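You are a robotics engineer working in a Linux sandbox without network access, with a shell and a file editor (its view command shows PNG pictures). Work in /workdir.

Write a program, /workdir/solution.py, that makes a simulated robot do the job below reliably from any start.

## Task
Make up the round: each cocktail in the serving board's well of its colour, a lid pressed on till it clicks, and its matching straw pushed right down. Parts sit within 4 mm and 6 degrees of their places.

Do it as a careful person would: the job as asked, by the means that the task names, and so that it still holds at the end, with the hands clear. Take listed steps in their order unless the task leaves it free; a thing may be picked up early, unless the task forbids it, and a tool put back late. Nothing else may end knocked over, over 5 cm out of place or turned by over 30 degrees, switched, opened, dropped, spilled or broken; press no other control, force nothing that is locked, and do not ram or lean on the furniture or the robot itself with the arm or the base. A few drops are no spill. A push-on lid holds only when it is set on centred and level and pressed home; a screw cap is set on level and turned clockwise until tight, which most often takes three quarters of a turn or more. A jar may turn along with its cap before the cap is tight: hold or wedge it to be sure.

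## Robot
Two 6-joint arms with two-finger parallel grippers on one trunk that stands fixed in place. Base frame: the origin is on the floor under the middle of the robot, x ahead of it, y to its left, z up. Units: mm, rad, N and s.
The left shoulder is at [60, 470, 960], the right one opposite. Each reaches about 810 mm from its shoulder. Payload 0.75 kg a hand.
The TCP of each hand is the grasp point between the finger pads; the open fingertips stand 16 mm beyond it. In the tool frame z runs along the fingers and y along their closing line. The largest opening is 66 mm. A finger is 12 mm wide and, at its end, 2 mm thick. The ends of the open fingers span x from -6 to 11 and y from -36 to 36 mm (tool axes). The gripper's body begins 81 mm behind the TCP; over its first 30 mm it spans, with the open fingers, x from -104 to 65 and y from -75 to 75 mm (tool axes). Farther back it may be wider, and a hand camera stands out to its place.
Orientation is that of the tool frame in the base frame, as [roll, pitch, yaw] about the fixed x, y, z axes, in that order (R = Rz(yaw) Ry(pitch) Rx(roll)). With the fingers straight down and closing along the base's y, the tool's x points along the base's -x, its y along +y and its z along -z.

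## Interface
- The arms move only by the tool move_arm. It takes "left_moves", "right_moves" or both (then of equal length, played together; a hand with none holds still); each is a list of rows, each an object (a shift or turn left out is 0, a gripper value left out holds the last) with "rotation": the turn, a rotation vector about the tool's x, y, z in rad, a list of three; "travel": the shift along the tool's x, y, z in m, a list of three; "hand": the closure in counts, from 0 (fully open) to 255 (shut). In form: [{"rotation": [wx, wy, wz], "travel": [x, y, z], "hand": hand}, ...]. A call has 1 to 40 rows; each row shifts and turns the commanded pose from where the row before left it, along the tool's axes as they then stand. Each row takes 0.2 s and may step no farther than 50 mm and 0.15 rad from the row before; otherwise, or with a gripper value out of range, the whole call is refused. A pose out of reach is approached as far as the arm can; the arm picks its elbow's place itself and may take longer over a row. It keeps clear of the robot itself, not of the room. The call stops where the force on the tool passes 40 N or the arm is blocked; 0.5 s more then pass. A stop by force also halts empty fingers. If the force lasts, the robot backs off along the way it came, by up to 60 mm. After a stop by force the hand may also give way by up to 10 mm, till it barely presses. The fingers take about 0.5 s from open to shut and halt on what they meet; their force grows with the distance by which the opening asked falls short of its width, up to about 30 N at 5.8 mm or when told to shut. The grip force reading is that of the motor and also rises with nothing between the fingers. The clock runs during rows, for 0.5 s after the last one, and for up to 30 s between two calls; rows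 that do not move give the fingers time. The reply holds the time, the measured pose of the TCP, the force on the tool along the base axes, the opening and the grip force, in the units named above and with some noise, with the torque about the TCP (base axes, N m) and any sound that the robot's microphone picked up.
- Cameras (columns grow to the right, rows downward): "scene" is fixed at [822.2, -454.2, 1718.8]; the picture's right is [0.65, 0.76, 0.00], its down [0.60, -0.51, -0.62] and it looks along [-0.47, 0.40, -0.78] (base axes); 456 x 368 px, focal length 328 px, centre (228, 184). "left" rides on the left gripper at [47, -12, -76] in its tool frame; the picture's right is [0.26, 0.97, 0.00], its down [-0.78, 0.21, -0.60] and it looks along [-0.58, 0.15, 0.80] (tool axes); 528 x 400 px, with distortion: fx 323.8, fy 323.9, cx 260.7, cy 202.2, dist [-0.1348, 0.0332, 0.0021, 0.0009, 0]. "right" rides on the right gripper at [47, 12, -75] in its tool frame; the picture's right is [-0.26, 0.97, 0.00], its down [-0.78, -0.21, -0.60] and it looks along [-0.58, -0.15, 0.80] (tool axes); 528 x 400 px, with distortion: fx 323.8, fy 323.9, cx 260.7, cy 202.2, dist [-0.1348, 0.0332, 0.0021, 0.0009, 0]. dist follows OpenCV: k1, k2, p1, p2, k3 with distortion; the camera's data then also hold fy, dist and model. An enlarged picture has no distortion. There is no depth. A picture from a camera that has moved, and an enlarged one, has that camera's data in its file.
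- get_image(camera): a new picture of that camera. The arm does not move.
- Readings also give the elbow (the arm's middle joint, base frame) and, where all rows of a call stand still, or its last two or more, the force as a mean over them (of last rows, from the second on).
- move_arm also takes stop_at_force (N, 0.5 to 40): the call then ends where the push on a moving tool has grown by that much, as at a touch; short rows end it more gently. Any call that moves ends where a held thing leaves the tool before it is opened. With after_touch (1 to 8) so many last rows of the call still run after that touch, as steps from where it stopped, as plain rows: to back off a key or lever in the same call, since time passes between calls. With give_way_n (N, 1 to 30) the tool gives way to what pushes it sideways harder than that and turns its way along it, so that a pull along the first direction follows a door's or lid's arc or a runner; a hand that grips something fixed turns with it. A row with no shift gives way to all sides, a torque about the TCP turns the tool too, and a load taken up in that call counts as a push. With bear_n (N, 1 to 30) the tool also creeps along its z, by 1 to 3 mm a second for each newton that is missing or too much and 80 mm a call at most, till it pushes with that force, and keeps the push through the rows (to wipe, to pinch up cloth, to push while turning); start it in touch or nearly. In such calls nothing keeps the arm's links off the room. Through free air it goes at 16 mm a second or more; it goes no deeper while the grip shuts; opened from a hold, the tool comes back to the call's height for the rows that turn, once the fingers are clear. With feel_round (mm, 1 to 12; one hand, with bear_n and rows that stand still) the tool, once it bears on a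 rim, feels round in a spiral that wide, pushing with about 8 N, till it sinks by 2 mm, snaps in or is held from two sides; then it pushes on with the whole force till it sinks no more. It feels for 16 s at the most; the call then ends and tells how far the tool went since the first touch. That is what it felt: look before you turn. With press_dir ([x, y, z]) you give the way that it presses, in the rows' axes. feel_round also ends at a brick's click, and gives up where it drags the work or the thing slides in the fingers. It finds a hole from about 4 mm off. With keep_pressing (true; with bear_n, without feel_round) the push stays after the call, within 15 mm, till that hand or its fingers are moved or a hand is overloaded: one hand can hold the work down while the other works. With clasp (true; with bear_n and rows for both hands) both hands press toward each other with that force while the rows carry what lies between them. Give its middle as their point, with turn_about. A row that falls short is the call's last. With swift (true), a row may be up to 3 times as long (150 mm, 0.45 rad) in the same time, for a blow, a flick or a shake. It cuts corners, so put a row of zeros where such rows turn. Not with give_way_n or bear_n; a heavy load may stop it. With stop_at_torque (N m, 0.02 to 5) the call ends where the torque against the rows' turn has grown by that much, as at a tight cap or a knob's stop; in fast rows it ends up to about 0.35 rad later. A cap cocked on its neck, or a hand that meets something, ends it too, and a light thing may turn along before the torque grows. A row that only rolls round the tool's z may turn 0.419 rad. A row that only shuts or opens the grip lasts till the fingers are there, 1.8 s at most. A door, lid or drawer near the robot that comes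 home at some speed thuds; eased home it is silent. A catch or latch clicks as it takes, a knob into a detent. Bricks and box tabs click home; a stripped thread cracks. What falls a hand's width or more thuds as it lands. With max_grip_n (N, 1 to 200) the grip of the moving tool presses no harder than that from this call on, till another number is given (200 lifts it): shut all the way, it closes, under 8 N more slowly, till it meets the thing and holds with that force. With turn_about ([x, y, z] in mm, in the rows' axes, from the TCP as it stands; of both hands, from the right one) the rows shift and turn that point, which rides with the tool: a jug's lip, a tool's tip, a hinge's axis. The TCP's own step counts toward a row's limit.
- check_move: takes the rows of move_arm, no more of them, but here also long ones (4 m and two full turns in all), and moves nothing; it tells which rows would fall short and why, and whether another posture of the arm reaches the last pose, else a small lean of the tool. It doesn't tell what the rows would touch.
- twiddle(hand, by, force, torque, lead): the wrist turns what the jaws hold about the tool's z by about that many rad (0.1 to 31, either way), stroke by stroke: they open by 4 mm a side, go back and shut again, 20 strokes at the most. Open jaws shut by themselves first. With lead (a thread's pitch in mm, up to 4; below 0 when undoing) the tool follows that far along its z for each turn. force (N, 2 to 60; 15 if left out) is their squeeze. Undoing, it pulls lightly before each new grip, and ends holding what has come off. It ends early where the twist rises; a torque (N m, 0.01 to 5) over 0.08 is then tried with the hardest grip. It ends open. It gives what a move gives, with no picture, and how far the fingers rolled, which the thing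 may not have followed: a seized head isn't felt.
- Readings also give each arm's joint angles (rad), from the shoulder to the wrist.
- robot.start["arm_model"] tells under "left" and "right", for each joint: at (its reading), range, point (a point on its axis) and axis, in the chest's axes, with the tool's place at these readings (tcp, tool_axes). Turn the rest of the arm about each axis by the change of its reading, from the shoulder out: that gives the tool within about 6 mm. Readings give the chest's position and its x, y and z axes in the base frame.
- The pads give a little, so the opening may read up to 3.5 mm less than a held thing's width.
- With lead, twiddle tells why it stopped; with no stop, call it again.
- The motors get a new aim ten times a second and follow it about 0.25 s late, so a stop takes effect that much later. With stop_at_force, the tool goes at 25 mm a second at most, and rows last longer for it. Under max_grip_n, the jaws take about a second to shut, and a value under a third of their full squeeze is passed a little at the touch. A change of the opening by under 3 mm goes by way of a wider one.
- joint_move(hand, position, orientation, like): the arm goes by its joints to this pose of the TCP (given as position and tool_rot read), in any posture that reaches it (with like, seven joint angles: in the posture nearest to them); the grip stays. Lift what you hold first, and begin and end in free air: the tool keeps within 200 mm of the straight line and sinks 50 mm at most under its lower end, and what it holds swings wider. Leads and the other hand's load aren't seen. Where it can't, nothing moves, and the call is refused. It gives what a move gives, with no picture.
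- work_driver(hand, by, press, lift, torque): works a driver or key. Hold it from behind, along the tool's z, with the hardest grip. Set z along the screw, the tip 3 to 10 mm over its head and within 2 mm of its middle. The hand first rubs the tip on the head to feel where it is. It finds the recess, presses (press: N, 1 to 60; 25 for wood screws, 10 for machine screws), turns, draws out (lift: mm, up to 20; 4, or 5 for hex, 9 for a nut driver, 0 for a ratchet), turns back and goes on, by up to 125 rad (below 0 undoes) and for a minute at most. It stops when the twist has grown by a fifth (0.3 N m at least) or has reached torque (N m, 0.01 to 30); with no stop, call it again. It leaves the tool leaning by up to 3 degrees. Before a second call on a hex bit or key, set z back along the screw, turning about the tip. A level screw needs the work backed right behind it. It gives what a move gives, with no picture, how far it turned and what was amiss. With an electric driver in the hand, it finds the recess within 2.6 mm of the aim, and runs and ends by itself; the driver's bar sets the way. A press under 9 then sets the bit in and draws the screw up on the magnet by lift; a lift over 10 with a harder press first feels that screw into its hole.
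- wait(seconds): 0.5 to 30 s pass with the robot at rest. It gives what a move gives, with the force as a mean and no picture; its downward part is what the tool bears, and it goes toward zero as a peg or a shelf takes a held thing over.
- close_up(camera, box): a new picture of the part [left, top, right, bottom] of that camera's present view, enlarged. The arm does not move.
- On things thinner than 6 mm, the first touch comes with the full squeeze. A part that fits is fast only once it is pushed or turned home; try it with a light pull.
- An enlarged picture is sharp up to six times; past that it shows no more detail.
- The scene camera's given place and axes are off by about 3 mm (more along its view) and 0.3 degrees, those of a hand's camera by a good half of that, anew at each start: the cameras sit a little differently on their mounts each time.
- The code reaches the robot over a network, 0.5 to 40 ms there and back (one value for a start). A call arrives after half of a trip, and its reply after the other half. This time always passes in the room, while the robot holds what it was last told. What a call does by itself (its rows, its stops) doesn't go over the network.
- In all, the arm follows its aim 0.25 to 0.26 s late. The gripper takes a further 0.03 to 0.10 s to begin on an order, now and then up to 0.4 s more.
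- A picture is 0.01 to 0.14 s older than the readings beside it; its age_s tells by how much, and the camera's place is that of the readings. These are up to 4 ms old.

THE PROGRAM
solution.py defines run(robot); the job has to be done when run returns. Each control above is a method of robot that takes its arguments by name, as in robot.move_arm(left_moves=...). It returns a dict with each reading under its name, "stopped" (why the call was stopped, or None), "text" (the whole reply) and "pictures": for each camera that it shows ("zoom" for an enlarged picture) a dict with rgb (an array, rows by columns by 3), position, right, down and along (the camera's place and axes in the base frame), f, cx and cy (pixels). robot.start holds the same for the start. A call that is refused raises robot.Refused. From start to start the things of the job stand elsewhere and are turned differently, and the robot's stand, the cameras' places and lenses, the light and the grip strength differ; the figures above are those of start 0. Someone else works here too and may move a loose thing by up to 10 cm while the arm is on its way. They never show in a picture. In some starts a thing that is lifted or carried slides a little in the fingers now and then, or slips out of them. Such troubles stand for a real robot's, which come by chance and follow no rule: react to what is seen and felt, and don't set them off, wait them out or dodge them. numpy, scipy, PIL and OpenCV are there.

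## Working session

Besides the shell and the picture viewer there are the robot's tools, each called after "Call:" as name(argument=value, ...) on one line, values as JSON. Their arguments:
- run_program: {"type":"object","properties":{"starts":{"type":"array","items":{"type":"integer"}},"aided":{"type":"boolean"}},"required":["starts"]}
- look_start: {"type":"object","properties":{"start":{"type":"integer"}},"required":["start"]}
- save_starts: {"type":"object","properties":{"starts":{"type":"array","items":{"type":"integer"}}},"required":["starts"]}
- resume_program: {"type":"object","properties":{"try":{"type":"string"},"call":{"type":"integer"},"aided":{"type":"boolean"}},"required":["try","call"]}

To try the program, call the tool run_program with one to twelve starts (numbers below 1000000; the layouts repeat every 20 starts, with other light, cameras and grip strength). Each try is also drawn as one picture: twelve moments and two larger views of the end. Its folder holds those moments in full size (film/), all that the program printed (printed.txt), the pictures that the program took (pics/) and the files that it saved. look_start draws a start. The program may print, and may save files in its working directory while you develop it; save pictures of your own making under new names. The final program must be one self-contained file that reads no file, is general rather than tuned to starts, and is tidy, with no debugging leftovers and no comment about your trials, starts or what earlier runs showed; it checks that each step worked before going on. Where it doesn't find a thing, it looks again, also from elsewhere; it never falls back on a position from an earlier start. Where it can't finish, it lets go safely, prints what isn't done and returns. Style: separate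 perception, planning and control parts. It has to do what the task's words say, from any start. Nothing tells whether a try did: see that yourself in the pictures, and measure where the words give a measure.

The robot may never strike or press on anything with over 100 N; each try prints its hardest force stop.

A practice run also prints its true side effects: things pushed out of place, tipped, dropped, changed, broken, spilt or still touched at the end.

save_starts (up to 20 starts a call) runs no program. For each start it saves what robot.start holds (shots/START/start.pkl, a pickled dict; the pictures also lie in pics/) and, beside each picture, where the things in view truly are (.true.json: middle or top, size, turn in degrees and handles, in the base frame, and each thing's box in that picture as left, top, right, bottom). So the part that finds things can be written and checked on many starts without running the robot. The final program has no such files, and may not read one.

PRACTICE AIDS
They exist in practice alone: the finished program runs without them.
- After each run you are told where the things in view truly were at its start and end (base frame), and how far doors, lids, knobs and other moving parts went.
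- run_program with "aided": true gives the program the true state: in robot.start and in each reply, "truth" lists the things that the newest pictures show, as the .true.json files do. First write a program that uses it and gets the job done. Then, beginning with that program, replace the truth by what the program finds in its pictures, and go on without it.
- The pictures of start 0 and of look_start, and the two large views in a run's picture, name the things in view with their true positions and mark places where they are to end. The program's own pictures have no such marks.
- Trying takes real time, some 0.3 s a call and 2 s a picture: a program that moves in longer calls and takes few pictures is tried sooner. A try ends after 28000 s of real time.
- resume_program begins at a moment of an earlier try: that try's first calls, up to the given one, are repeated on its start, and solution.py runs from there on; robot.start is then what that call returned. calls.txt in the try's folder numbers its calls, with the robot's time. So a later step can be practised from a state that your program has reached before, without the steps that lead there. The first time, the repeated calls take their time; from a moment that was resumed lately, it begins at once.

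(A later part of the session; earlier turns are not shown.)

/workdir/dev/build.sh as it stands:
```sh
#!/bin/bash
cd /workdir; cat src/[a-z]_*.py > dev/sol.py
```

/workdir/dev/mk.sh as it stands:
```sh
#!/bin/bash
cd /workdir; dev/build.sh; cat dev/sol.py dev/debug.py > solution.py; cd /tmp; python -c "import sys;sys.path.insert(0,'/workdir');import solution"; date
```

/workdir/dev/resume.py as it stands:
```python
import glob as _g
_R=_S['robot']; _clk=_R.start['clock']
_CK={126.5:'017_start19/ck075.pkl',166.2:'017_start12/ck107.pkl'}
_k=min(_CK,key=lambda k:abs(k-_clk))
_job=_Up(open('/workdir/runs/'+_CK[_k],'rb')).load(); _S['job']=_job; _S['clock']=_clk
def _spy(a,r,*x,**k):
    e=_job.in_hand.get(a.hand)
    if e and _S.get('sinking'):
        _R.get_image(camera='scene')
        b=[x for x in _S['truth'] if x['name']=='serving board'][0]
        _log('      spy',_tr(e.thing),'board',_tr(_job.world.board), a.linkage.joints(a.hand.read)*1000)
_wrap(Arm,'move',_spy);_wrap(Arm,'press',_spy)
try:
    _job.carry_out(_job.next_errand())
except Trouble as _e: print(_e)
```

```bash
cd /workdir; cat src/h_job.py
```

```text
# ======================================================================================
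# The job
# ======================================================================================


class Job:
    PATIENCE = 16  # fresh looks at the table
    TRIES = 6      # setbacks with one thing; at every third it is put back

    def __init__(self, robot):
        self.hands = {side: Hand(robot.start, side) for side in SIDES}
        self.arms = {hand: Arm(robot, self.hands, side) for side, hand in self.hands.items()}
        self.cameras = Cameras(robot, self.hands)
        self.world = World(self.cameras)
        self.planner = Planner(self.world)
        self.sighted = set()
        self.clicked = set()  # the cups on which a lid has clicked home
        self.in_hand = {}
        self.setbacks = Counter()

    # ---------------------------------------------------------------- state of the round

    def seated(self, colour):
        cup, board = self.world.cups[colour], self.world.board
        return cup in self.world.things and cup.carrier is board and well_place(board, colour).holds(cup)

    def lid_on(self, colour):
        """The lid that has clicked onto a colour's cup, if any."""
        cup = self.world.cups[colour]
        return next((lid for lid in self.world.lids if lid.carrier is cup and cup in self.clicked), None)

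    def straw_in(self, colour):
        straw, lid = self.world.straws[colour], self.lid_on(colour)
        return bool(lid) and straw.carrier is lid and straw_place(lid).holds(straw)

    def undone(self):
        steps = (("cocktail is not in its well", self.seated), ("cocktail has no lid pressed on", self.lid_on),
                 ("straw is not pushed down", self.straw_in))
        return [f"the {colour} {text}" for text, done in steps for colour in COLOURS if not done(colour)]

    def wanted(self):
        """Step by step, what is left to do: pairs of the things that would serve and their place."""
        world = self.world
        if world.board in world.missing:
            return
        yield [([world.cups[c]], well_place(world.board, c)) for c in COLOURS if not self.seated(c)]
        loose = [lid for lid in world.lids if lid not in map(self.lid_on, COLOURS)]
        yield [([lid for lid in loose if lid.carrier is world.cups[c]] or loose, lid_place(world.cups[c]))
               for c in COLOURS if self.seated(c) and not self.lid_on(c)]
        yield [([world.straws[c]], straw_place(self.lid_on(c))) for c in COLOURS
               if self.lid_on(c) and not self.straw_in(c)]

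    def next_errand(self):
        """An errand of the earliest step that is still open, or None."""
        usable = [thing for thing in self.world.things if self.setbacks[thing] < self.TRIES]
        for step in self.wanted() if len(self.sighted) == 2 else ():
            errands = [cheapest(self.planner.bring(thing, place) for thing in things if thing in usable)
                       for things, place in step]
            errands = [errand for errand in errands if errand.cost < math.inf]
            if errands:
                return max(errands, key=self.planner.urgency)
        return None

    # ---------------------------------------------------------------- looking

    def travel(self, hand, goal):
        if norm(hand.pose.step_to(goal) * [1, 1, 1, 200, 200, 200]) > 20:
            self.arms[hand].move(*self.planner.route(hand, goal), pace=22 if hand in self.in_hand else 32)

    def make_way(self, errand):
        """Sends the idle hand to where it is out of the way and can watch."""
        idle = self.planner.other(errand.hand)
        self.travel(idle, self.planner.post(errand))
        self.arms[idle].open_to(FULL_GAP)

    def hand_view(self, hand):
        """A picture from a hand, or None as long as it is not known where that hand truly is."""
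        view = self.cameras.take(hand.side)
        if hand in self.sighted or self.world.sight_hand(view):
            self.sighted.add(hand)
            return view
        return None

    def survey(self, thorough):
        """Finds the things from the scene camera; the hands' cameras help if it misses any, or to be thorough."""
        free = [hand for hand in self.hands.values() if hand not in self.in_hand]
        for hand in sorted(free, key=lambda hand: abs(hand.pose.pos[1])):
            self.travel(hand, self.planner.rest(hand))
            self.arms[hand].open_to(FULL_GAP)
        views = self.cameras.tiles()
        self.world.survey(views)
        if len(self.sighted) < 2:
            self.world.reconcile(views + [view for view in map(self.hand_view, free) if view])
        else:
            self.world.look(views)
        for hand in free:
            for pose in self.planner.lookouts(hand):
                if thorough or self.world.missing or hand not in self.sighted:
                    self.travel(hand, pose)
                    view = self.hand_view(hand)
                    if view and self.world.look([view]):
                        self.world.survey([view])
            self.travel(hand, self.planner.rest(hand))

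    def watch(self, thing, place, support=None):
        """Measures a thing and its place from all three cameras."""
        ends = np.array([place.pose.apply(UP * place.depth), thing.pose.pos, thing.pose.apply(UP * thing.height)])
        centre, radius = (ends.min(0) + ends.max(0)) / 2, norm(np.ptp(ends, axis=0)) / 2 + 45
        views = [self.cameras.enlarge("scene", centre, radius)]
        views += [self.cameras.enlarge(side, centre, radius) if norm(hand.pose.pos - centre) > 170
                  else self.cameras.take(side) for side, hand in self.hands.items()]
        if not self.world.look(views, thing, support):
            raise Trouble(f"the {thing} or its place is not where it should be")

    def find_again(self, thing, hand):
        """Measures a thing from the hand that is about to grip it; gives the view taken for that."""
        view = self.cameras.take(hand.side)
        if not self.world.look([view], thing):
            if not self.world.is_held(thing):
                self.world.refute(thing)
            raise Trouble(f"the {thing} is not where it was")
        return view

    def check_around(self, thing, *views):
        """Before a hand goes down: makes sure that nothing near a thing has been moved, perhaps into the way."""
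        if self.setbacks[thing] < 3:
            for other in self.world.moved_things([*views, self.cameras.tile(thing.pose.pos)]):
                self.world.lose(other)
                raise Trouble(f"the {other} near the {thing} is not where it was")

    # ---------------------------------------------------------------- handling

    def pick(self, errand):
        hand, thing, hold, arm = errand.hand, errand.thing, errand.hold, self.arms[errand.hand]
        grasp, giver = thing.pose.inverse() @ errand.take, self.arms.get(thing.carrier)
        arm.open_to(hold.opening)
        self.travel(hand, backed_off(errand.take))
        self.check_around(thing, self.find_again(thing, hand))
        arm.settle(backed_off(thing.pose @ grasp), 1.5, 3.0, 1.5 * DEG)
        arm.move(thing.pose @ grasp, pace=14)
        self.find_again(thing, hand)
        arm.settle(thing.pose @ grasp, 1.0, 2.0, 1.5 * DEG)
        arm.open_to(0)
        if not hold.width - 5 < hand.gap < hold.width + 4:
            raise Trouble(f"the {thing} was not gripped")
        self.world.take_up(thing, hand)
        self.in_hand[hand] = errand
        if giver:
            del self.in_hand[giver.hand]
            giver.open_to(hold.opening)
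            giver.move(self.planner.within_reach(giver.hand, backed_off(giver.hand.pose, 1.5 * STANDOFF)), pace=14)
        elif not errand.place.guides(thing):
            arm.move(hand.pose.moved(UP * LIFT), pace=14)

    def check_grip(self, errand):
        """Makes sure that the thing is still held, and notes where along it the pinch now is."""
        if errand.hold.is_empty(errand.hand.gap):
            raise Trouble(f"the {errand.thing} slipped out of the fingers")
        errand.hold = replace(errand.hold, height=errand.thing.seat.local(errand.hold.pinch)[2])

    def carry(self, errand):
        """Takes the held thing to high over its place, upright."""
        hand, thing, place = errand.hand, errand.thing, errand.place
        _, pose = self.planner.delivery(errand)
        if pose is None:
            raise Trouble(f"the {self.arms[hand]} cannot bring the {thing} to its place")
        over = Pose(place.pose.apply(UP * (place.entry + 5)), pose.rot) @ thing.seat.inverse()
        self.arms[hand].move(*self.planner.route(hand, over)[:-1], pace=22)

    def line_up(self, errand):
        """Brings the held thing right over its place, however it has shifted between the fingers."""
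        thing, place, arm = errand.thing, errand.place, self.arms[errand.hand]
        self.carry(errand)
        self.check_around(thing)
        for _ in range(6):
            self.check_grip(errand)
            self.watch(thing, place, place.carrier)
            aside, above = place.miss(thing)
            askew = norm(thing.pose.axis - place.pose.axis)
            if place.in_air or (aside < 3 and above < place.entry + 8 and askew < 2 * DEG):
                return
            if askew > 6 * DEG:
                self.check_grip(errand)
                self.carry(errand)
            else:
                heights = np.clip(above, place.entry, place.entry + 20), place.entry + 3
                arm.move(*map(errand.tool_over, heights), pace=14)
                arm.settle(errand.tool_over(place.entry + 2), 1.5, 3.0, 1.2 * DEG)
        raise Trouble(f"the {thing} could not be lined up")

    def feed(self, errand):
        """Lowers the lined-up thing in short steps until it has entered its place or is held up."""
        hand, thing, place = errand.hand, errand.thing, errand.place
        held_up = 0.0
        for leeway in np.linspace(0.8, 2.4, 18):
            aside, above = place.miss(thing)
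            if above < max(place.depth - 4, 4) or held_up > 7:
                break
            height = place.depth + 3.5 if aside > leeway and 0 < above - place.depth < 5 else above - 3
            shift = (place.pose.apply(UP * height) - thing.pose.pos) * [0.6, 0.6, 1]
            turn = 0.3 * turn_between(thing.pose.axis, place.pose.axis)
            self.arms[hand].move(hand.pose.moved(shift, turn, thing.pose.pos), pace=3)
            held_up = max(held_up + place.miss(thing)[1] - height, 0)

    def enter(self, errand):
        """Feeds the lined-up thing into its place; tells whether it went in."""
        thing, place = errand.thing, errand.place
        self.feed(errand)
        if place.depth < 10:
            return place.miss(thing)[1] < place.depth + 4
        self.watch(thing, place, place.carrier)
        return place.guides(thing)

    def is_home(self, errand):
        if isinstance(errand.place.carrier, Cup):
            return "snap" in self.arms[errand.hand].sounds
        aside, above = errand.place.miss(errand.thing)
        return aside < 5 and above < errand.place.short_by(errand.hold) + 3.5

    def sink(self, errand):
        """Lowers a thing that has entered its place and presses it home; tells whether it got there."""
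        thing, place, arm = errand.thing, errand.place, self.arms[errand.hand]
        self.check_grip(errand)
        short_by = place.short_by(errand.hold)
        for height in (place.depth - 25, short_by + 2):
            if short_by + 2 <= height < place.miss(thing)[1] - 2:
                arm.move(errand.tool_over(height), pace=9)
                if place.miss(thing)[1] > height + 6:
                    return False
        if short_by:
            return True
        click = isinstance(place.carrier, Cup)
        for force in (2.0, 4.0, 6.0, 9.0) + (13.0, 18.0) * click:
            aside = flat(errand.tool_over(0).pos - errand.hand.pose.pos)
            if click and norm(aside) > 1.2 and not self.is_home(errand):
                arm.move(errand.hand.pose.moved(0.8 * aside))
            arm.press(force)
            if self.is_home(errand) and (click or place.miss(thing)[1] < 1.2) and (force > 2 or not place.carrier):
                break
        home = self.is_home(errand)
        arm.press(0.0)
        return home

    def withdraw(self, errand):
        """Lifts a held thing straight up if it is in or at its place."""
        aside, above = errand.place.miss(errand.thing)
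        if aside < 30 and above < errand.place.entry:
            self.arms[errand.hand].move(errand.hand.pose.moved(UP * (errand.place.entry + 8 - above)), pace=9)

    def release(self, errand, pose, carrier):
        """Lets go of a thing, which comes to rest at a pose on a carrier, and backs off."""
        arm = self.arms[errand.hand]
        errand.thing.put(pose, carrier, SEATED if carrier else STANDING)
        del self.in_hand[errand.hand]
        arm.open_to(errand.hold.opening)
        arm.move(backed_off(errand.hand.pose), pace=14)

    def leave_at_place(self, errand):
        thing, place = errand.thing, errand.place
        if isinstance(place.carrier, Cup):
            self.clicked.add(place.carrier)
        off = np.clip(flat(place.pose.local(thing.pose.pos)), -1, 1)
        self.release(errand, place.pose @ Pose(off), place.carrier)

    def deliver(self, errand):
        thing, place, arm = errand.thing, errand.place, self.arms[errand.hand]
        for _ in range(3):
            arm.sounds = ""
            if not place.guides(thing):
                self.line_up(errand)
            if (place.guides(thing) or self.enter(errand)) and self.sink(errand):
                self.check_grip(errand)
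                self.leave_at_place(errand)
                self.watch(thing, place)
                if place is errand.goal and not place.holds(thing):
                    raise Trouble(f"the {thing} did not come to rest in its place")
                return
            self.withdraw(errand)
        raise Trouble(f"the {thing} does not go home")

    def carry_out(self, errand):
        """Does an errand, and the other hand's part after it if it ends at a station."""
        thing, giving = errand.thing, isinstance(errand.thing.carrier, Hand)
        try:
            if errand.hand not in self.in_hand:
                if not giving:
                    self.make_way(errand)
                self.pick(errand)
            if giving:
                self.make_way(errand)
            if errand.place.in_air:
                self.line_up(errand)
            else:
                self.deliver(errand)
            onward = errand.place is not errand.goal and self.planner.errand(
                self.planner.other(errand.hand), thing, errand.goal)
            if onward and onward.cost == math.inf:
                raise Trouble(f"the {thing} cannot be taken over")
        except Trouble:
            self.setbacks[thing] += 1
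            self.planner.discourage(errand)
            raise
        if onward:
            self.carry_out(onward)

    def put_back(self, errand):
        """Frees a hand: sets its thing down at a free place, by feel if it does not go by sight."""
        hand, arm = errand.hand, self.arms[errand.hand]
        errand.place = self.planner.refuge(errand)
        with suppress(Trouble):
            self.deliver(errand)
        if hand in self.in_hand:
            self.carry(errand)
            arm.move(errand.tool_over(errand.place.entry + CUP_SLIP), pace=14)
            self.feed(errand)
            self.leave_at_place(errand)
            self.world.lose(errand.thing)

    # ---------------------------------------------------------------- the whole

    def regroup(self):
        """After a trouble: takes stock of what the hands hold, and gets them clear of the things."""
        for hand, arm in self.arms.items():
            arm.press(0.0)
            errand = self.in_hand.get(hand)
            if errand and errand.hold.is_empty(hand.gap):
                del self.in_hand[hand]
                self.world.lose(errand.thing)
            elif errand and not errand.place.in_air and self.is_home(errand):
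                self.leave_at_place(errand)
            elif errand:
                self.withdraw(errand)
            if hand not in self.in_hand and self.planner.clearance(hand.balls) < 20:
                arm.open_to(max(hand.gap, min(hand.gap + 15, FULL_GAP) if arm.closure == 255 else 0))
                arm.move(backed_off(hand.pose), pace=14)

    def work(self):
        """Does all that can be done from what is known; tells whether there was anything."""
        busy = bool(self.in_hand)
        for errand in list(self.in_hand.values()):
            if self.setbacks[errand.thing] % 3 == 0 or self.planner.delivery(errand)[0] == math.inf:
                self.put_back(errand)
                return True
            self.carry_out(errand)
        while errand := self.next_errand():
            self.carry_out(errand)
            busy = True
        return busy

    def make_round(self):
        """Works until a fresh look finds the round made up, or two in a row find nothing that can be done."""
        idle = 0
        for _ in range(self.PATIENCE):
            try:
                self.regroup()
                self.survey(thorough=idle > 0)
                idle = 0 if self.work() else idle + 1
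                if idle > bool(self.undone()):
                    return
            except Trouble as trouble:
                print("Trouble:", trouble)

    def let_go(self):
        """Sets down what the hands still hold, and draws them back."""
        for _ in range(3):
            try:
                self.regroup()
                for errand in list(self.in_hand.values()):
                    self.put_back(errand)
                for hand in self.hands.values():
                    self.travel(hand, self.planner.rest(hand))
                return
            except Trouble as trouble:
                print("Trouble:", trouble)


def run(robot):
    job = Job(robot)
    job.make_round()
    job.let_go()
    for line in job.undone():
        print("Not done:", line)
```

```bash
cd /workdir; cat src/f_plan.py src/g_control.py | head -c 29000
```

```text
# ======================================================================================
# Planning: grips, ways and places to watch from
# ======================================================================================

PAD_MIDDLE = 3.0
STANDOFF, LIFT = 55.0, 45.0
CUP_SLIP = 15.0  # how far a carried cup may slide down between the fingers
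TABLE_ALLOWANCE = 9.0
# Other things may reach this high among those of the job, and higher from some way outside their area.
CLUTTER_TOP = TABLE_Z + 100
OUTSKIRTS, OUTSKIRTS_TOP = 100.0, TABLE_Z + 185
RELAY_COST, HANDOVER_COST = 4.0, 8.0


@dataclass(frozen=True)
class Hold:
    """How a kind of thing is held."""

    height: float   # of the pinch, above the thing's foot
    depth: float    # of the pinch, along the fingers from the TCP
    opening: float  # of the fingers before and after the pinch
    width: float    # of the thing at the pinch
    tilts: range    # of the hand, in degrees
    best_tilt: float

    @property
    def pinch(self):
        return np.array([PAD_MIDDLE, 0, self.depth])

    def is_empty(self, gap):
        return gap < 0.3 * self.width

    def tool(self, pose, azimuth, tilt):
        """The tool pose that pinches a thing of this pose."""
        axes = rotation(turn_between(UP, pose.axis)) @ hand_axes(azimuth, tilt)
        return Pose(pose.apply(UP * self.height) - axes @ self.pinch, axes)


HOLDS = {
    Cup: Hold(52.0, 2.0, 66.0, 55.0, range(10, 56, 5), 25),
    Lid: Hold(20.0, 9.0, 40.0, 2 * SPOUT_RADIUS, range(5, 51, 5), 20),
    Straw: Hold(STRAW_LENGTH - 12, 6.0, 26.0, 2 * STRAW_RADIUS, range(15, 81, 5), 35),
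}


def holds_for(thing):
    hold = HOLDS[type(thing)]
    if isinstance(thing.carrier, Hand):
        return [replace(hold, height=height) for height in (90.0, 75.0, 60.0, 45.0)]
    if thing.pose.lies:
        return [replace(hold, height=height, depth=14.5, tilts=range(55, 91, 5), best_tilt=70)
                for height in (122.0, 95.0, 70.0)]
    return [hold]


@dataclass
class Place:
    """Where a thing's foot is to go, in its carrier's frame."""

    carrier: Mount
    spot: np.ndarray
    depth: float = 0.0        # how far the thing sinks in on its way there
    least_pinch: float = 0.0  # the lowest grip on the thing that leaves room for the fingers there

    @property
    def pose(self):
        if self.carrier is None:
            return Pose(self.spot)
        return Pose(self.carrier.pose.apply(self.spot), rotation(turn_between(UP, self.carrier.pose.axis)))

    @property
    def entry(self):
        """The height above the place at which a thing is lined up."""
        return self.depth + 8

    @property
    def in_air(self):
        return self.carrier is None and self.spot[2] > CLUTTER_TOP

    def short_by(self, hold):
        """How far above the place a thing has to be let go."""
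        return max(self.least_pinch - hold.height, 0.0)

    def miss(self, thing):
        """How far a thing is beside the place, where it enters it, and how far above it."""
        above = self.pose.local(thing.pose.pos)[2]
        return norm(self.pose.local(thing.pose.apply(UP * max(self.depth - above, 0)))[:2]), above

    def guides(self, thing):
        aside, above = self.miss(thing)
        return aside < 3.5 and -4 < above < self.depth - 2 and thing.pose.lean < 6 * DEG

    def holds(self, thing):
        return self.guides(thing) and self.miss(thing)[1] < 2.5


def well_place(board, colour):
    return Place(board, board.well(colour), BOARD_SIZE[2] - WELL_FLOOR)


def lid_place(cup):
    return Place(cup, UP * LID_HOME, CUP_HEIGHT - LID_HOME)


def straw_place(lid):
    depth = LID_HOME + LID_HEIGHT - STRAW_HOME
    return Place(lid, UP * (STRAW_HOME - LID_HOME), depth, depth + 18)


def hole_places(stand):
    return [Place(stand, np.array([x, 0, STAND_FLOOR]), STAND_SIZE[2] - STAND_FLOOR, STAND_SIZE[2] + 12)
            for x in Stand.SLOTS]


@dataclass
class Errand:
    """One hand takes a thing to a place: to its goal, or to a station on the way there."""

    cost: float
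    hand: Hand = None
    thing: Thing = None
    hold: Hold = None
    tilt: int = 0
    take: Pose = None   # the tool's pose at the pick
    leave: Pose = None  # and at the place
    place: Place = None
    goal: Place = None

    def tool_over(self, height):
        """The tool pose that has the held thing in line with its place, at a height over it."""
        thing, place = self.thing.pose, self.place.pose
        axes = rotation(turn_between(thing.axis, place.axis)) @ thing.rot
        return Pose(place.apply(UP * height), axes) @ self.thing.seat.inverse()


def cheapest(errands):
    return min(errands, key=lambda errand: errand.cost, default=Errand(math.inf))


def backed_off(pose, distance=STANDOFF):
    return pose.moved(-distance * pose.axis)


def shortfall(value, least, enough):
    """A cost that is nil for a value that is enough, 4 at the least value, and infinite below it."""
    return math.inf if value < least else 4 * (max(enough - value, 0) / (enough - least)) ** 2


def awkwardness(hand, pose):
    """The cost of a tool pose near the end of the arm's reach, or with a nearly straight wrist."""
    joints, limits = hand.linkage.joints(pose), hand.linkage.limits
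    return (shortfall(hand.linkage.spare_reach(pose), 12, 45) + shortfall(joints[4] / DEG, 13, 30)
            + shortfall(np.minimum(joints - limits[:, 0], limits[:, 1] - joints).min() / DEG, 6, 15))


def distance_between(balls, others):
    return float((cdist(balls[:, :3], others[:, :3]) - balls[:, 3:] - others[:, 3]).min())


def share_in_sight(points, eye, balls):
    return 1 - balls_hide(np.array(points, float), eye, balls).mean()


class Planner:
    def __init__(self, world):
        self.world, self.hands = world, world.cameras.hands
        self.scene_eye = world.cameras.whole["scene"].camera.pos
        self.tried = Counter()

    def other(self, hand):
        return self.hands[SIDES[hand.side == SIDES[0]]]

    def nearest_hand(self, thing):
        return min(self.hands.values(), key=lambda hand: norm(hand.linkage.base.pos - thing.pose.pos))

    def clearance(self, balls, *ignore):
        """The least distance from some balls to the table, the things and the outskirts of their area."""
        (x, y, z, radii), low, high = balls.T, self.world.low, self.world.high
        inside = np.min([high[0] - x, high[1] - y, y - low[1]], 0)
        gaps = [z - TABLE_Z + TABLE_ALLOWANCE, np.max([inside + OUTSKIRTS, z - OUTSKIRTS_TOP, low[0] - x - 40], 0)]
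        gaps += [thing.distance(balls[:, :3]) for thing in self.world.things if not any(map(thing.rides_on, ignore))]
        return float((np.min(gaps, 0) - radii).min())

    # ---------------------------------------------------------------- grips

    def stance(self, hand, thing, pose, tool_at, lift, hold):
        """The best azimuth for a hand that holds a thing at a pose, is lifted, and backs off open."""
        straight = bearing(pose.pos - hand.linkage.base.pos)
        azimuths = [bearing(pose.axis)] if pose.lies else straight + np.array(sorted(range(-70, 71, 10), key=abs)) * DEG
        opened, shut = hand_balls(hold.opening), hand_balls(hold.width)
        giver = thing.carrier.balls if thing.carrier is self.other(hand) and pose.pos[2] > CLUTTER_TOP else None
        options = [(math.inf, None)]
        for azimuth in azimuths:
            tool = tool_at(azimuth)
            poses = [tool, backed_off(tool), tool.moved(UP * lift)]
            cost = max(awkwardness(hand, p) for p in poses) + 3 * (1 - math.cos(azimuth_of(tool) - straight))
            if cost < min(options, key=first)[0]:
                swept = [placed_balls(opened, backed_off(tool, STANDOFF * share)) for share in (0, 0.2, 0.5, 1)]
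                swept += [placed_balls(shut, tool.moved(UP * lift * share)) for share in (0, 0.5, 1)]
                room = self.clearance(np.vstack(swept), thing)
                if giver is not None:
                    room = min(room, distance_between(hand.arm_balls(tool, hold.opening), giver) - 10)
                options.append((cost + shortfall(room, 3, 16), tool))
        return min(options, key=first)

    def errand(self, hand, thing, place):
        """The best grip with which one hand can take a thing to a place; grips that failed cost more."""
        lift = 0.0 if isinstance(thing.carrier, Hand) or place.guides(thing) else LIFT
        best = Errand(math.inf)
        for hold in holds_for(thing):
            short_by = place.short_by(hold)
            stops = (place.pose.moved(UP * short_by), place.entry - short_by), (thing.pose, lift)
            for tilt in sorted(hold.tilts, key=lambda t: abs(t - hold.best_tilt)):
                cost = ((tilt - hold.best_tilt) / 18) ** 2 + short_by / 25 + self.tried[hand, thing, tilt // 10]
                tools = []
                for pose, rise in stops:
                    if cost < best.cost:
                        extra, tool = self.stance(hand, thing, pose, lambda a: hold.tool(pose, a, tilt * DEG),
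                                                  rise, hold)
                        cost, tools = cost + extra, [tool] + tools
                if cost < best.cost:
                    best = Errand(cost, hand, thing, hold, tilt, *tools, place, place)
        return best

    def discourage(self, errand):
        self.tried[errand.hand, errand.thing, errand.tilt // 10] += 1

    def stations(self, thing, in_air=False):
        """Free places to leave a thing at: just before the board, or where a cup or a lid has stood."""
        world, board = self.world, self.world.board.pose
        before = -math.copysign(BOARD_SIZE[1] / 2 + LID_RADIUS + 12, board.rot[0, 1])
        if in_air:
            return [Place(None, board.apply([x, before / 2, 165])) for x in range(-120, 121, 60)]
        points = [board.apply([x, before, 0]) for x in range(-150, 151, 60)]
        points += [point for other, point in world.first_seen.items() if isinstance(other, (Cup, Lid))]
        places = [Place(None, flat(point) + UP * TABLE_Z) for point in points if point[0] > world.low[0] - 30]
        return [place for place in places if self.room_at(place, thing) > 10]

    def room_at(self, station, thing):
        """How much room the other things leave around a cup or a lid at a station."""
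        return min((other.distance([station.spot + UP * LID_SKIRT])[0] - LID_RADIUS
                    for other in self.world.things if other is not thing), default=math.inf)

    def bring(self, thing, goal):
        """The errand that takes a thing to its goal, or to a station from which the other hand goes on."""
        best = cheapest(self.errand(hand, thing, goal) for hand in self.hands.values())
        hand = self.nearest_hand(thing)
        for station in self.stations(thing, isinstance(thing, Straw)):
            toll = HANDOVER_COST if station.in_air else RELAY_COST
            leg = self.errand(hand, thing, station) if best.cost > toll else best
            if leg.cost + toll < best.cost:
                seat, thing.pose = thing.seat, station.pose
                onward = self.errand(self.other(hand), thing, goal)
                thing.seat = seat
                best = cheapest([best, replace(leg, cost=leg.cost + toll + onward.cost, goal=goal)])
        return best

    def urgency(self, errand):
        """Things that change sides come first, and far places before those that would be in their way."""
        last = errand.hand if errand.place is errand.goal else self.other(errand.hand)
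        return last is not self.nearest_hand(errand.thing), norm(errand.goal.pose.pos - last.linkage.base.pos)

    def delivery(self, errand):
        """The cost of taking a held thing to its place, and its pose there, turned as suits the hand."""
        place, grasp = errand.place, errand.thing.seat.inverse()
        if place.carrier is None and self.room_at(place, errand.thing) < 2:
            return math.inf, None
        short_by = place.short_by(errand.hold)
        pose = place.pose.moved(UP * short_by)
        cost, tool = self.stance(errand.hand, errand.thing, pose,
                                 lambda a: pose @ Pose((0, 0, 0), rotation(UP * (a - azimuth_of(grasp)))) @ grasp,
                                 place.entry - short_by, errand.hold)
        return cost, tool and tool @ errand.thing.seat

    def refuge(self, errand):
        """The handiest free place for a held thing that cannot go where it was meant to."""
        world, thing = self.world, errand.thing
        places = self.stations(thing)
        if isinstance(thing, Straw):
            places += [hole for hole in hole_places(world.stand) if not any(map(hole.guides, world.straws.values()))]
        return min(places, default=errand.place, key=lambda place: (
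            self.delivery(replace(errand, place=place))[0] + norm(place.pose.pos - thing.pose.pos) / 200 - place.depth))

    # ---------------------------------------------------------------- ways

    def route(self, hand, goal):
        """Legs that lead to a goal: up, across over everything, and down."""
        held = [thing for thing in self.world.things if thing.carrier is hand]
        upright = any(isinstance(thing, Cup) for thing in held)
        balls = np.vstack([hand_balls(hand.gap)] + [placed_balls(thing.balls, thing.seat @ Pose(-UP * slip))
                                                    for thing in held for slip in {0, CUP_SLIP * upright}])
        other, ends = self.other(hand).balls, (hand.pose, goal)
        lows = [(placed_balls(balls, end)[:, 2] - balls[:, 3]).min() for end in ends]
        apart = min(35, *(distance_between(hand.arm_balls(end, hand.gap), other) for end in ends))
        options = []
        for rise, bend in itertools.product(range(0, 151, 15), (0, 70, 140) if upright else (0, None, 70, 140)):
            start, end = (self.within_reach(hand, end.moved(UP * max(CLUTTER_TOP + rise - low, 0)))
                          for end, low in zip(ends, lows))
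            way = self.way(hand, start, end, bend)
            swept = np.vstack([placed_balls(balls, pose) for pose in way])
            joints = np.array([hand.linkage.joints(pose) for pose in way]) / DEG
            flaw = min(self.clearance(swept, *self.hands.values()) - 18,
                       (swept[:, 2] - swept[:, 3]).min() - CLUTTER_TOP + 12,
                       min(distance_between(hand.arm_balls(pose, hand.gap), other) for pose in way[::2]) - apart + 5,
                       3 * (min(map(hand.linkage.spare_reach, way)) - 8), 3 * (joints[:, 4].min() - 12),
                       3 * (170 - np.abs(joints).max()), 60 - np.abs(np.diff(joints, axis=0)).max(), 0)
            options.append((flaw, [start, way, goal]))
            if flaw == 0:
                break
        return max(options, key=first)[1]

    @staticmethod
    def way(hand, start, end, bend):
        """Poses on a line that is bent toward the shoulder; with no bend given, a swing of the joints."""
        shares = np.linspace(0, 1, 8 + int(norm(end.pos - start.pos) / 20))
        if bend is None:
            here, there = hand.linkage.joints(start), hand.linkage.joints(end)
            return [hand.linkage.tool(here + share * (there - here)) for share in shares]
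        inward = unit(flat(2 * hand.linkage.base.pos - start.pos - end.pos))
        return [start.toward(end, share).moved(inward * bend * math.sin(math.pi * share)) for share in shares]

    @staticmethod
    def within_reach(hand, pose):
        inward = unit(flat(hand.linkage.base.pos - pose.pos))
        for _ in range(100):
            if hand.linkage.spare_reach(pose) < 12:
                pose = pose.moved(2 * inward)
        return pose

    # ---------------------------------------------------------------- places to wait and to watch from

    def rest(self, hand):
        """A drawn-back tool pose that leaves the table in the scene camera's sight."""
        shoulder = hand.linkage.base.pos
        inward = -math.copysign(1, shoulder[1])
        table = spots(range(250, 601, 50), range(-560, 561, 40), [TABLE_Z + 20])
        options = []
        for swing, distance in itertools.product(range(-30, 71, 20), (200, 270)):
            spot = flat(shoulder) + distance * heading(inward * swing * DEG) + UP * (TABLE_Z + 250)
            tool = Pose(spot, hand_axes(bearing([420, 0.3 * shoulder[1], 0] - spot), 15 * DEG))
            seen = share_in_sight(table, self.scene_eye, hand.arm_balls(tool, FULL_GAP) + [0, 0, 0, 15])
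            options.append((awkwardness(hand, tool) + ((swing - 20) / 60) ** 2 - 60 * seen, tool))
        return min(options, key=first)[1]

    def lookouts(self, hand):
        """Tool poses from which a hand's camera sees its half of the table, part by part."""
        shoulder = hand.linkage.base.pos
        inward = -math.copysign(1, shoulder[1])
        tools = [Pose(flat(shoulder) + distance * heading(inward * swing * DEG) + UP * (TABLE_Z + 260),
                      hand_axes(inward * turn * DEG, 0.0))
                 for swing, distance, turn in ((0, 220, 0), (45, 300, 10), (65, 450, 20), (15, 380, 60))]
        return [tool for tool in tools
                if distance_between(hand.arm_balls(tool, FULL_GAP), self.other(hand).balls) > 35]

    def post(self, errand):
        """Where the idle hand waits: clear of the working arm, with its camera on the errand's place."""
        worker, hand = errand.hand, self.other(errand.hand)
        over = [pose.moved(UP * 110) for pose in (errand.take, errand.leave)]
        stops = [worker.pose, errand.take, errand.leave, backed_off(errand.take), backed_off(errand.leave)]
        stops += [over[0].toward(over[1], share) for share in np.linspace(0, 1, 6)]
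        swept = np.vstack([worker.arm_balls(pose, FULL_GAP) for pose in stops])
        at_place = worker.arm_balls(errand.leave.moved(UP * errand.place.entry), errand.hold.width)
        target = errand.place.pose.apply(UP * errand.place.entry)
        scenery = target + np.array(spots((-30, 0, 30), (-30, 0, 30), (-20, 20)))
        lens, glance = self.world.cameras.whole[hand.side].offset.pos, 30 * DEG

        def cost(tool):
            eye, balls = tool.apply(lens), hand.arm_balls(tool, FULL_GAP)
            sight = unit(eye - target)
            askew = norm(turn_between(-sight, tool.rot @ [-math.sin(glance), 0, math.cos(glance)]))
            return (awkwardness(hand, tool) + shortfall(distance_between(balls, swept), 25, 60)
                    + shortfall(self.clearance(balls, *self.hands.values()), 25, 60)
                    + shortfall(tool.pos[2] - CLUTTER_TOP, 20, 50) + shortfall(-askew / DEG, -22, -8)
                    - 20 * share_in_sight(scenery, self.scene_eye, balls + [0, 0, 0, 15])
                    - 6 * share_in_sight(scenery, eye, at_place)
                    + 3 * max(sight @ unit(self.scene_eye - target), 0) ** 4
                    + ((math.asin(sight[2]) / DEG - 33) / 15) ** 2 + abs(norm(eye - target) - 330) / 100)

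        options = [(cost(hand.pose) - 1.5, hand.pose), (1e3, self.rest(hand))]
        outward = math.copysign(1, hand.linkage.base.pos[1])
        for swing, rise, distance in itertools.product(range(70, 161, 15), (24, 33, 42), (330, 400, 480, 560)):
            sight = heading(outward * swing * DEG) * math.cos(rise * DEG) + UP * math.sin(rise * DEG)
            axes = hand_axes(bearing(-sight), (90 - rise) * DEG - glance)
            tool = Pose(target + distance * sight - axes @ lens, axes)
            options.append((cost(tool), tool))
        return min(options, key=first)[1]

# ======================================================================================
# Control: moving soft arms exactly
# ======================================================================================


class Trouble(Exception):
    """A step that did not work."""


class Arm:
    """Drives one arm. All goals are true poses; the joints' sag and friction are made up for."""

    # For each joint: how far it hangs behind its aim, how far the aim must lead before it
    # moves (the shoulder's at full stretch), and how far it gives for each N mm.
    SAG = np.array([0.0, 0.0, 12.0, 0.0, -24.0, 0.0]) * 1e-3
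    PLAY = np.array([2.2, 18.0, 5.0, 3.0, 4.3, 2.5]) * 1e-3
    GIVE = np.array([23.0, 3.8, 3.0, 40.0, 16.0, 40.0]) * 1e-6

    def __init__(self, robot, hands, side):
        self.robot, self.hands, self.side = robot, hands, side
        self.hand = hands[side]
        self.linkage = self.hand.linkage
        self.lead = np.zeros(6)
        self.push = 0.0
        self.closure = 0
        self.sounds = ""

    def __str__(self):
        return self.side + " arm"

    def play(self, joints):
        stretch = (math.sin(joints[1]) + math.sin(joints[1] + joints[2])) / 2
        return self.PLAY * [1, max(stretch, 0.3), 1, 1, 1, 1]

    def aim(self, joints, lead, push=0.0):
        """The command that holds the joints at these angles and pushes down with that force."""
        play = self.play(joints)
        strain = self.GIVE * -push * self.linkage.jacobian(joints)[2]
        return self.linkage.tool(joints + self.SAG + play * (lead - [0, 1, 0, 0, 0, 0]) + strain)

    def send(self, aims):
        """Plays the commands that follow the first one."""
        rows = []
        for here, there in zip(aims, aims[1:]):
            step = here.step_to(there)
            parts = math.ceil(max(norm(step[:3]) / 48, norm(step[3:]) / 0.14, 1e-9))
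            for part in range(parts):
                axes = here.toward(there, part / parts).rot
                rows.append({"travel": (step[:3] @ axes / parts / 1000).tolist(),
                             "rotation": (step[3:] @ axes / parts).tolist(), "hand": self.closure})
        for index in range(0, len(rows), 40):
            try:
                reply = self.robot.move_arm(**{self.side + "_moves": rows[index:index + 40]})
            except self.robot.Refused as refusal:
                raise Trouble(f"a move of the {self} was refused: {refusal}") from refusal
            for hand in self.hands.values():
                hand.note(reply)
            self.sounds += str(reply.get("heard", ""))
            if reply["stopped"] or "out of reach" in reply["text"]:
                self.push = 0.0
                raise Trouble(f"the {self} was stopped: {reply['stopped'] or 'out of reach'}")

    def move(self, *legs, pace=32.0):
        """Follows legs (a pose, or a list of poses), easing in and out of each."""
        stops = [self.hand.read]
        joints = self.linkage.joints(stops[0])
        aims = [self.aim(joints, self.lead, self.push)]
        for leg in legs:
            stops = stops[-1:] + [self.hand.reading_at(pose) for pose in (leg if isinstance(leg, list) else [leg])]
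            times = np.cumsum([0] + [self.rows_for(a, b, pace) for a, b in zip(stops, stops[1:])])
            count = math.ceil(1.5 * max(times[-1], 0.7))
            for share in np.arange(1, count + 1) / count:
                at = np.interp(share ** 2 * (3 - 2 * share) * times[-1], times, np.arange(len(times)))
                index = min(int(at), len(stops) - 2)
                last, joints = joints, self.linkage.joints(stops[index].toward(stops[index + 1], at - index))
                self.lead = np.clip(self.lead + (joints - last) / 0.0006, -1, 1)
                aims.append(self.aim(joints, self.lead, self.push))
        self.send(aims)

    def rows_for(self, here, there, pace):
        step, swing = here.step_to(there), self.linkage.joints(there) - self.linkage.joints(here)
        return max(norm(step[:3]) / pace, norm(step[3:]) / 0.1, np.abs(swing).max() / 0.2, 1e-6)

    def settle(self, goal, level=0.8, height=1.5, turn=0.8 * DEG, tries=5):
        """Creeps up to a nearby goal until the tool is within the given bounds of it, or rests on something."""
        held_up = 0.0
        for _ in range(tries):
            miss = self.hand.pose.step_to(goal)
            good = np.array([norm(miss[:2]) < level, abs(miss[2]) < height, norm(miss[3:]) < turn])
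            if good.all() or held_up > 7:
                return
            miss *= np.repeat([1, not good[1], not good[2]], [2, 1, 3]) * (1.0 if norm(miss[:3]) > 4 else 0.75)
            aim = self.hand.pose.moved(miss[:3], miss[3:])
            self.move(aim)
            held_up = max(held_up + self.hand.pose.pos[2] - aim.pos[2], 0)

    def press(self, force):
        """Brings the downward push to a force, in such a way that nothing is pushed sideways."""
        joints = self.linkage.joints(self.hand.read)
        pushes = np.linspace(self.push, force, 2 + int(abs(force - self.push) / 2.5))
        self.push = force
        self.send([self.aim(joints, self.lead, push) for push in [*pushes, force, force]])

    def open_to(self, gap):
        """Sets the fingers to an opening; 0 grips what lies between them."""
        closure = round(255 * (1 - gap / FULL_GAP))
        if closure != self.closure:
            self.closure = closure
            self.send([self.hand.read] * 3)
```

```bash
cd /workdir; dev/mk.sh; cat dev/sum.sh; cat dev/debug.py | head -120; ls runs/028_start69; df -h /workdir | tail -1
```

```text
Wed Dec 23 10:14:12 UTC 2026
#!/bin/bash
for d in /workdir/runs/$1_start*; do echo "== $(basename $d) $(tail -1 $d/log.txt)"; grep -E "TROUBLE|FAULT|FAILED|sunk False|entered False|try_seats|slide|seek|PUT BACK|missing \['" $d/log.txt | cut -c1-170 | head -${2:-12}; done


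# ---- development hooks (not part of the final program)
import time as _t, pickle as _p
np.set_printoptions(precision=1,suppress=True,linewidth=200)
_S={'n':0,'truth':None,'clock':0,'log':open('log.txt','w'),'pics':0}
def _log(*a): print(f"{_S['clock']:6.1f}",*a,file=_S['log'],flush=True)
def _draw(fit,view):
    im=view.rgb.copy()
    for s in fit.sights([view]):
        m,c=s.measure(3)
        for p,a,b in zip(s.pixels,m,c):
            cv2.circle(im,tuple(int(v*16) for v in p-8/16),12,(0,255,0) if abs(a)<1.5 and b>.3 else (255,0,255),-1,cv2.LINE_AA,4)
    return im
def _save(fit,views):
    H=max(v.rgb.shape[0] for v in views)
    im=np.hstack([np.pad(_draw(fit,v),((0,H-v.rgb.shape[0]),(0,0),(0,0))) for v in views])
    cv2.imwrite(f"f{_S['n']:03}.jpg",im[...,::-1],[1,88]);_S['n']+=1
def _tr(t):
    c=t.pose.apply(UP*t.height/2);o=f"{t} {c} ln{t.pose.lean/DEG:.1f}"
    key={Cup:f'{t.colour} cocktail',Lid:'cup lid',Straw:f'{t.colour} straw',Board:'serving board',Stand:'straw stand'}[type(t)]
    x=[x for x in _S['truth'] or [] if x['name']==key]
    if x:x=min(x,key=lambda x:norm(c-x['centre']));o+=f" T{x['centre']-c}/{x['tilt']}"
    return o
def _wrap(cls,name,after):
    f=getattr(cls,name)
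    def g(self,*a,**k):
        r=f(self,*a,**k);after(self,r,*a,**k);return r
    setattr(cls,name,g)
def _before(cls,name,before):
    f=getattr(cls,name)
    def g(self,*a,**k):
        before(self,*a,**k);return f(self,*a,**k)
    setattr(cls,name,g)
def _look(w,r,views,thing=None,support=None):
    f=w.fit(views);m=[(str(t),*f.match([t])) for t in w.things if t not in(thing,support)]
    _log(f" look f{_S['n']}",'ok' if r else 'FAILED',*[_tr(t)+' m'+','.join('%.2f/%d'%f.match([t],[v]) for v in views) for t in (thing,support) if t],*['[%s %.2f/%d]'%x for x in m if x[1]<.4 and x[2]>=40]);_save(f,views)
_wrap(World,'look',_look)
def _around(w,r,views):
    f=w.fit(views);m=[(str(t),[f.match([t],[v]) for v in views]) for t in w.things if t.carrier is None]
    low=['{%s %s}'%(n,' '.join('%.2f/%d'%x for x in xs)) for n,xs in m if xs[-1][1]>=20 and xs[-1][0]<.5]
    _log(f" around f{_S['n']}",'MOVED' if r else '',*map(str,r),*low)
    if r or low:_save(f,views)
_wrap(World,'moved_things',_around)
_wrap(World,'slide',lambda w,r,s,v:r and _log('  slide',r))
def _survey(w,r,views,**k):
    f=w.fit(views);_log(f" survey f{_S['n']} missing",[str(t) for t in w.missing],' '.join('%.2f'%f.match([t])[0] for t in w.things));_save(f,views)
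_wrap(World,'survey',_survey);_wrap(World,'reconcile',_survey)
_wrap(World,'sight_hand',lambda w,r,v:(_log(f" sight f{_S['n']}",r,v.mount.side,v.mount.read.step_to(v.mount.pose)*[1,1,1,57,57,57],'%.2f/%d'%w.fit([v]).match()),_save(w.fit([v]),[v])))
_before(Job,'pick',lambda j,e:_log('PICK',e.hand.side,e.thing,f'cost {e.cost:.1f} tilt {180-e.take.lean/DEG:.0f} az {azimuth_of(e.take)/DEG:.0f} h {e.hold.height}','to',e.place.carrier,e.place.pose.pos,e.place is e.goal))
_before(Job,'enter',lambda j,e:_log('  enter from',e.place.pose.local(e.thing.pose.pos),'gap',e.hand.gap,'pinch %.1f'%e.hold.height))
_wrap(Job,'enter',lambda j,r,e:_log('  entered',r,e.place.pose.local(e.thing.pose.pos)))
_ts=World.try_seats
def _try(w,t,f,seats):
    a=t.seat;m=f.match([t])[0];_ts(w,t,f,seats);_log('  try_seats',len(seats),t,'%.2f -> %.2f'%(m,f.match([t])[0]),(a.inverse()@t.seat).pos,a.step_to(t.seat)[3:]/DEG)
World.try_seats=_try
_wrap(Job,'sink',lambda j,r,e:_log('  sunk',r,e.place.pose.local(e.thing.pose.pos),j.arms[e.hand].sounds))
_wrap(Job,'deliver',lambda j,r,e:_log('  placed',e.place.pose.local(e.thing.pose.pos),'holds',e.place.holds(e.thing)))
_before(Job,'put_back',lambda j,e:_log('PUT BACK',e.thing))
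_wrap(Job,'regroup',lambda j,r:_log('REGROUP',[str(e.thing) for e in j.in_hand.values()]))
def _pr(a,r,f):
    e=_S['job'].in_hand.get(a.hand)
    if e:_log(f'   press {f}',e.place.pose.local(e.thing.pose.pos),np.array(_S['last'].get(a.side+'_mean force',0)))
_wrap(Arm,'press',_pr)
_before(Job,'make_round',lambda j:_S.update(job=j))
_ti=Trouble.__init__
def _tinit(self,*a): Exception.__init__(self,*a);_log('TROUBLE',*a)
Trouble.__init__=_tinit
def _mv(a,r,*x,**k):
    e=_S['job'].in_hand.get(a.hand)
    if e and _S.get('sinking'):_log('   moved',e.place.pose.local(e.thing.pose.pos),np.array(_S['last'].get(a.side+'_ft_force',0)))
_wrap(Arm,'move',_mv)
_before(Job,'enter',lambda *a:_S.update(sinking=1));_wrap(Job,'enter',lambda j,r,e:_S.update(sinking=r));_wrap(Job,'sink',lambda *a:_S.update(sinking=0))
_wrap(World,'seek',lambda w,r,t,*a:_S['clock']>30 and _log('  seek',_tr(t),'on',t.carrier,'MISSING' if t in w.missing else ''))
class _Pk(_p.Pickler):
    def persistent_id(s,o):
        if isinstance(o,type) and globals().get(o.__name__) is o and o.__module__==__name__: return o.__name__
        if isinstance(o,_Robot): return '_robot'
class _Up(_p.Unpickler):
    def persistent_load(s,k): return _S['robot'] if k=='_robot' else globals()[k]
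def _ckpt(j,*a):
    for v in j.cameras.whole.values(): v.rgb=v.lab=v.screen=None;v._slopes={};v._tints={}
    with open(f"ck{_S['calls']:03}.pkl",'wb') as f:_Pk(f).dump(j)
_before(Job,'carry_out',_ckpt);_before(Job,'regroup',lambda j:_S['calls'] and _ckpt(j))
_S['calls']=0
class _Robot:
    def __init__(s,r): s.r=r;s.start=r.start;s.Refused=r.Refused
    def __getattr__(s,name):
        def g(**k):
            _S['calls']+=1;r=getattr(s.r,name)(**k)
            if r.get('truth') and r.get('pictures'):_S['truth']=r['truth']
            _S['clock']=r.get('clock',_S['clock']);_S['pics']+=bool(r.get('pictures'))
            x=[l for l in r['text'].split('\n') if l.strip() and not l.startswith(('clock','left_','right_','chest')) and 'joints allow' not in l] if name=='move_arm' else []
            if name=='move_arm':_S['last']=r
            if x:_log('   TEXT',x)
            return r
        return g
_run=run
def run(robot):
    t=_t.time();c=_t.process_time();R=_S['robot']=_Robot(robot)
    try:
        if robot.start.get('clock',0)>1: exec(open('/workdir/dev/resume.py').read(),globals())
        else:_run(R)
    finally:_log(f"END real {_t.time()-t:.0f} cpu {_t.process_time()-c:.0f} pics {_S['pics']}")
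calls.txt
ck028.pkl
ck057.pkl
ck093.pkl
ck135.pkl
ck178.pkl
ck213.pkl
ck245.pkl
ck279.pkl
ck311.pkl
ck346.pkl
ck355.pkl
ck370.pkl
ck409.pkl
ck451.pkl
ck485.pkl
ck519.pkl
ck528.pkl
f000.jpg
f001.jpg
f002.jpg
f003.jpg
f004.jpg
f005.jpg
f006.jpg
f007.jpg
f008.jpg
f009.jpg
f010.jpg
f011.jpg
f012.jpg
f013.jpg
f014.jpg
f015.jpg
f016.jpg
f017.jpg
f018.jpg
f019.jpg
f020.jpg
f021.jpg
f022.jpg
f023.jpg
f024.jpg
f025.jpg
f026.jpg
f027.jpg
f028.jpg
f029.jpg
f030.jpg
f031.jpg
f032.jpg
f033.jpg
f034.jpg
f035.jpg
f036.jpg
f037.jpg
f038.jpg
f039.jpg
f040.jpg
f041.jpg
f042.jpg
f043.jpg
f044.jpg
f045.jpg
f046.jpg
f047.jpg
f048.jpg
f049.jpg
f050.jpg
f051.jpg
f052.jpg
f053.jpg
f054.jpg
f055.jpg
f056.jpg
f057.jpg
f058.jpg
f059.jpg
f060.jpg
f061.jpg
f062.jpg
f063.jpg
f064.jpg
f065.jpg
f066.jpg
f067.jpg
f068.jpg
f069.jpg
f070.jpg
f071.jpg
f072.jpg
f073.jpg
f074.jpg
f075.jpg
f076.jpg
f077.jpg
f078.jpg
f079.jpg
f080.jpg
f081.jpg
f082.jpg
f083.jpg
f084.jpg
f085.jpg
f086.jpg
f087.jpg
f088.jpg
f089.jpg
f090.jpg
f091.jpg
f092.jpg
f093.jpg
f094.jpg
f095.jpg
f096.jpg
f097.jpg
f098.jpg
f099.jpg
film
film.png
log.txt
pics
printed.txt
solution.py
/dev/vda        252G  7.1G   75G   9% /
```

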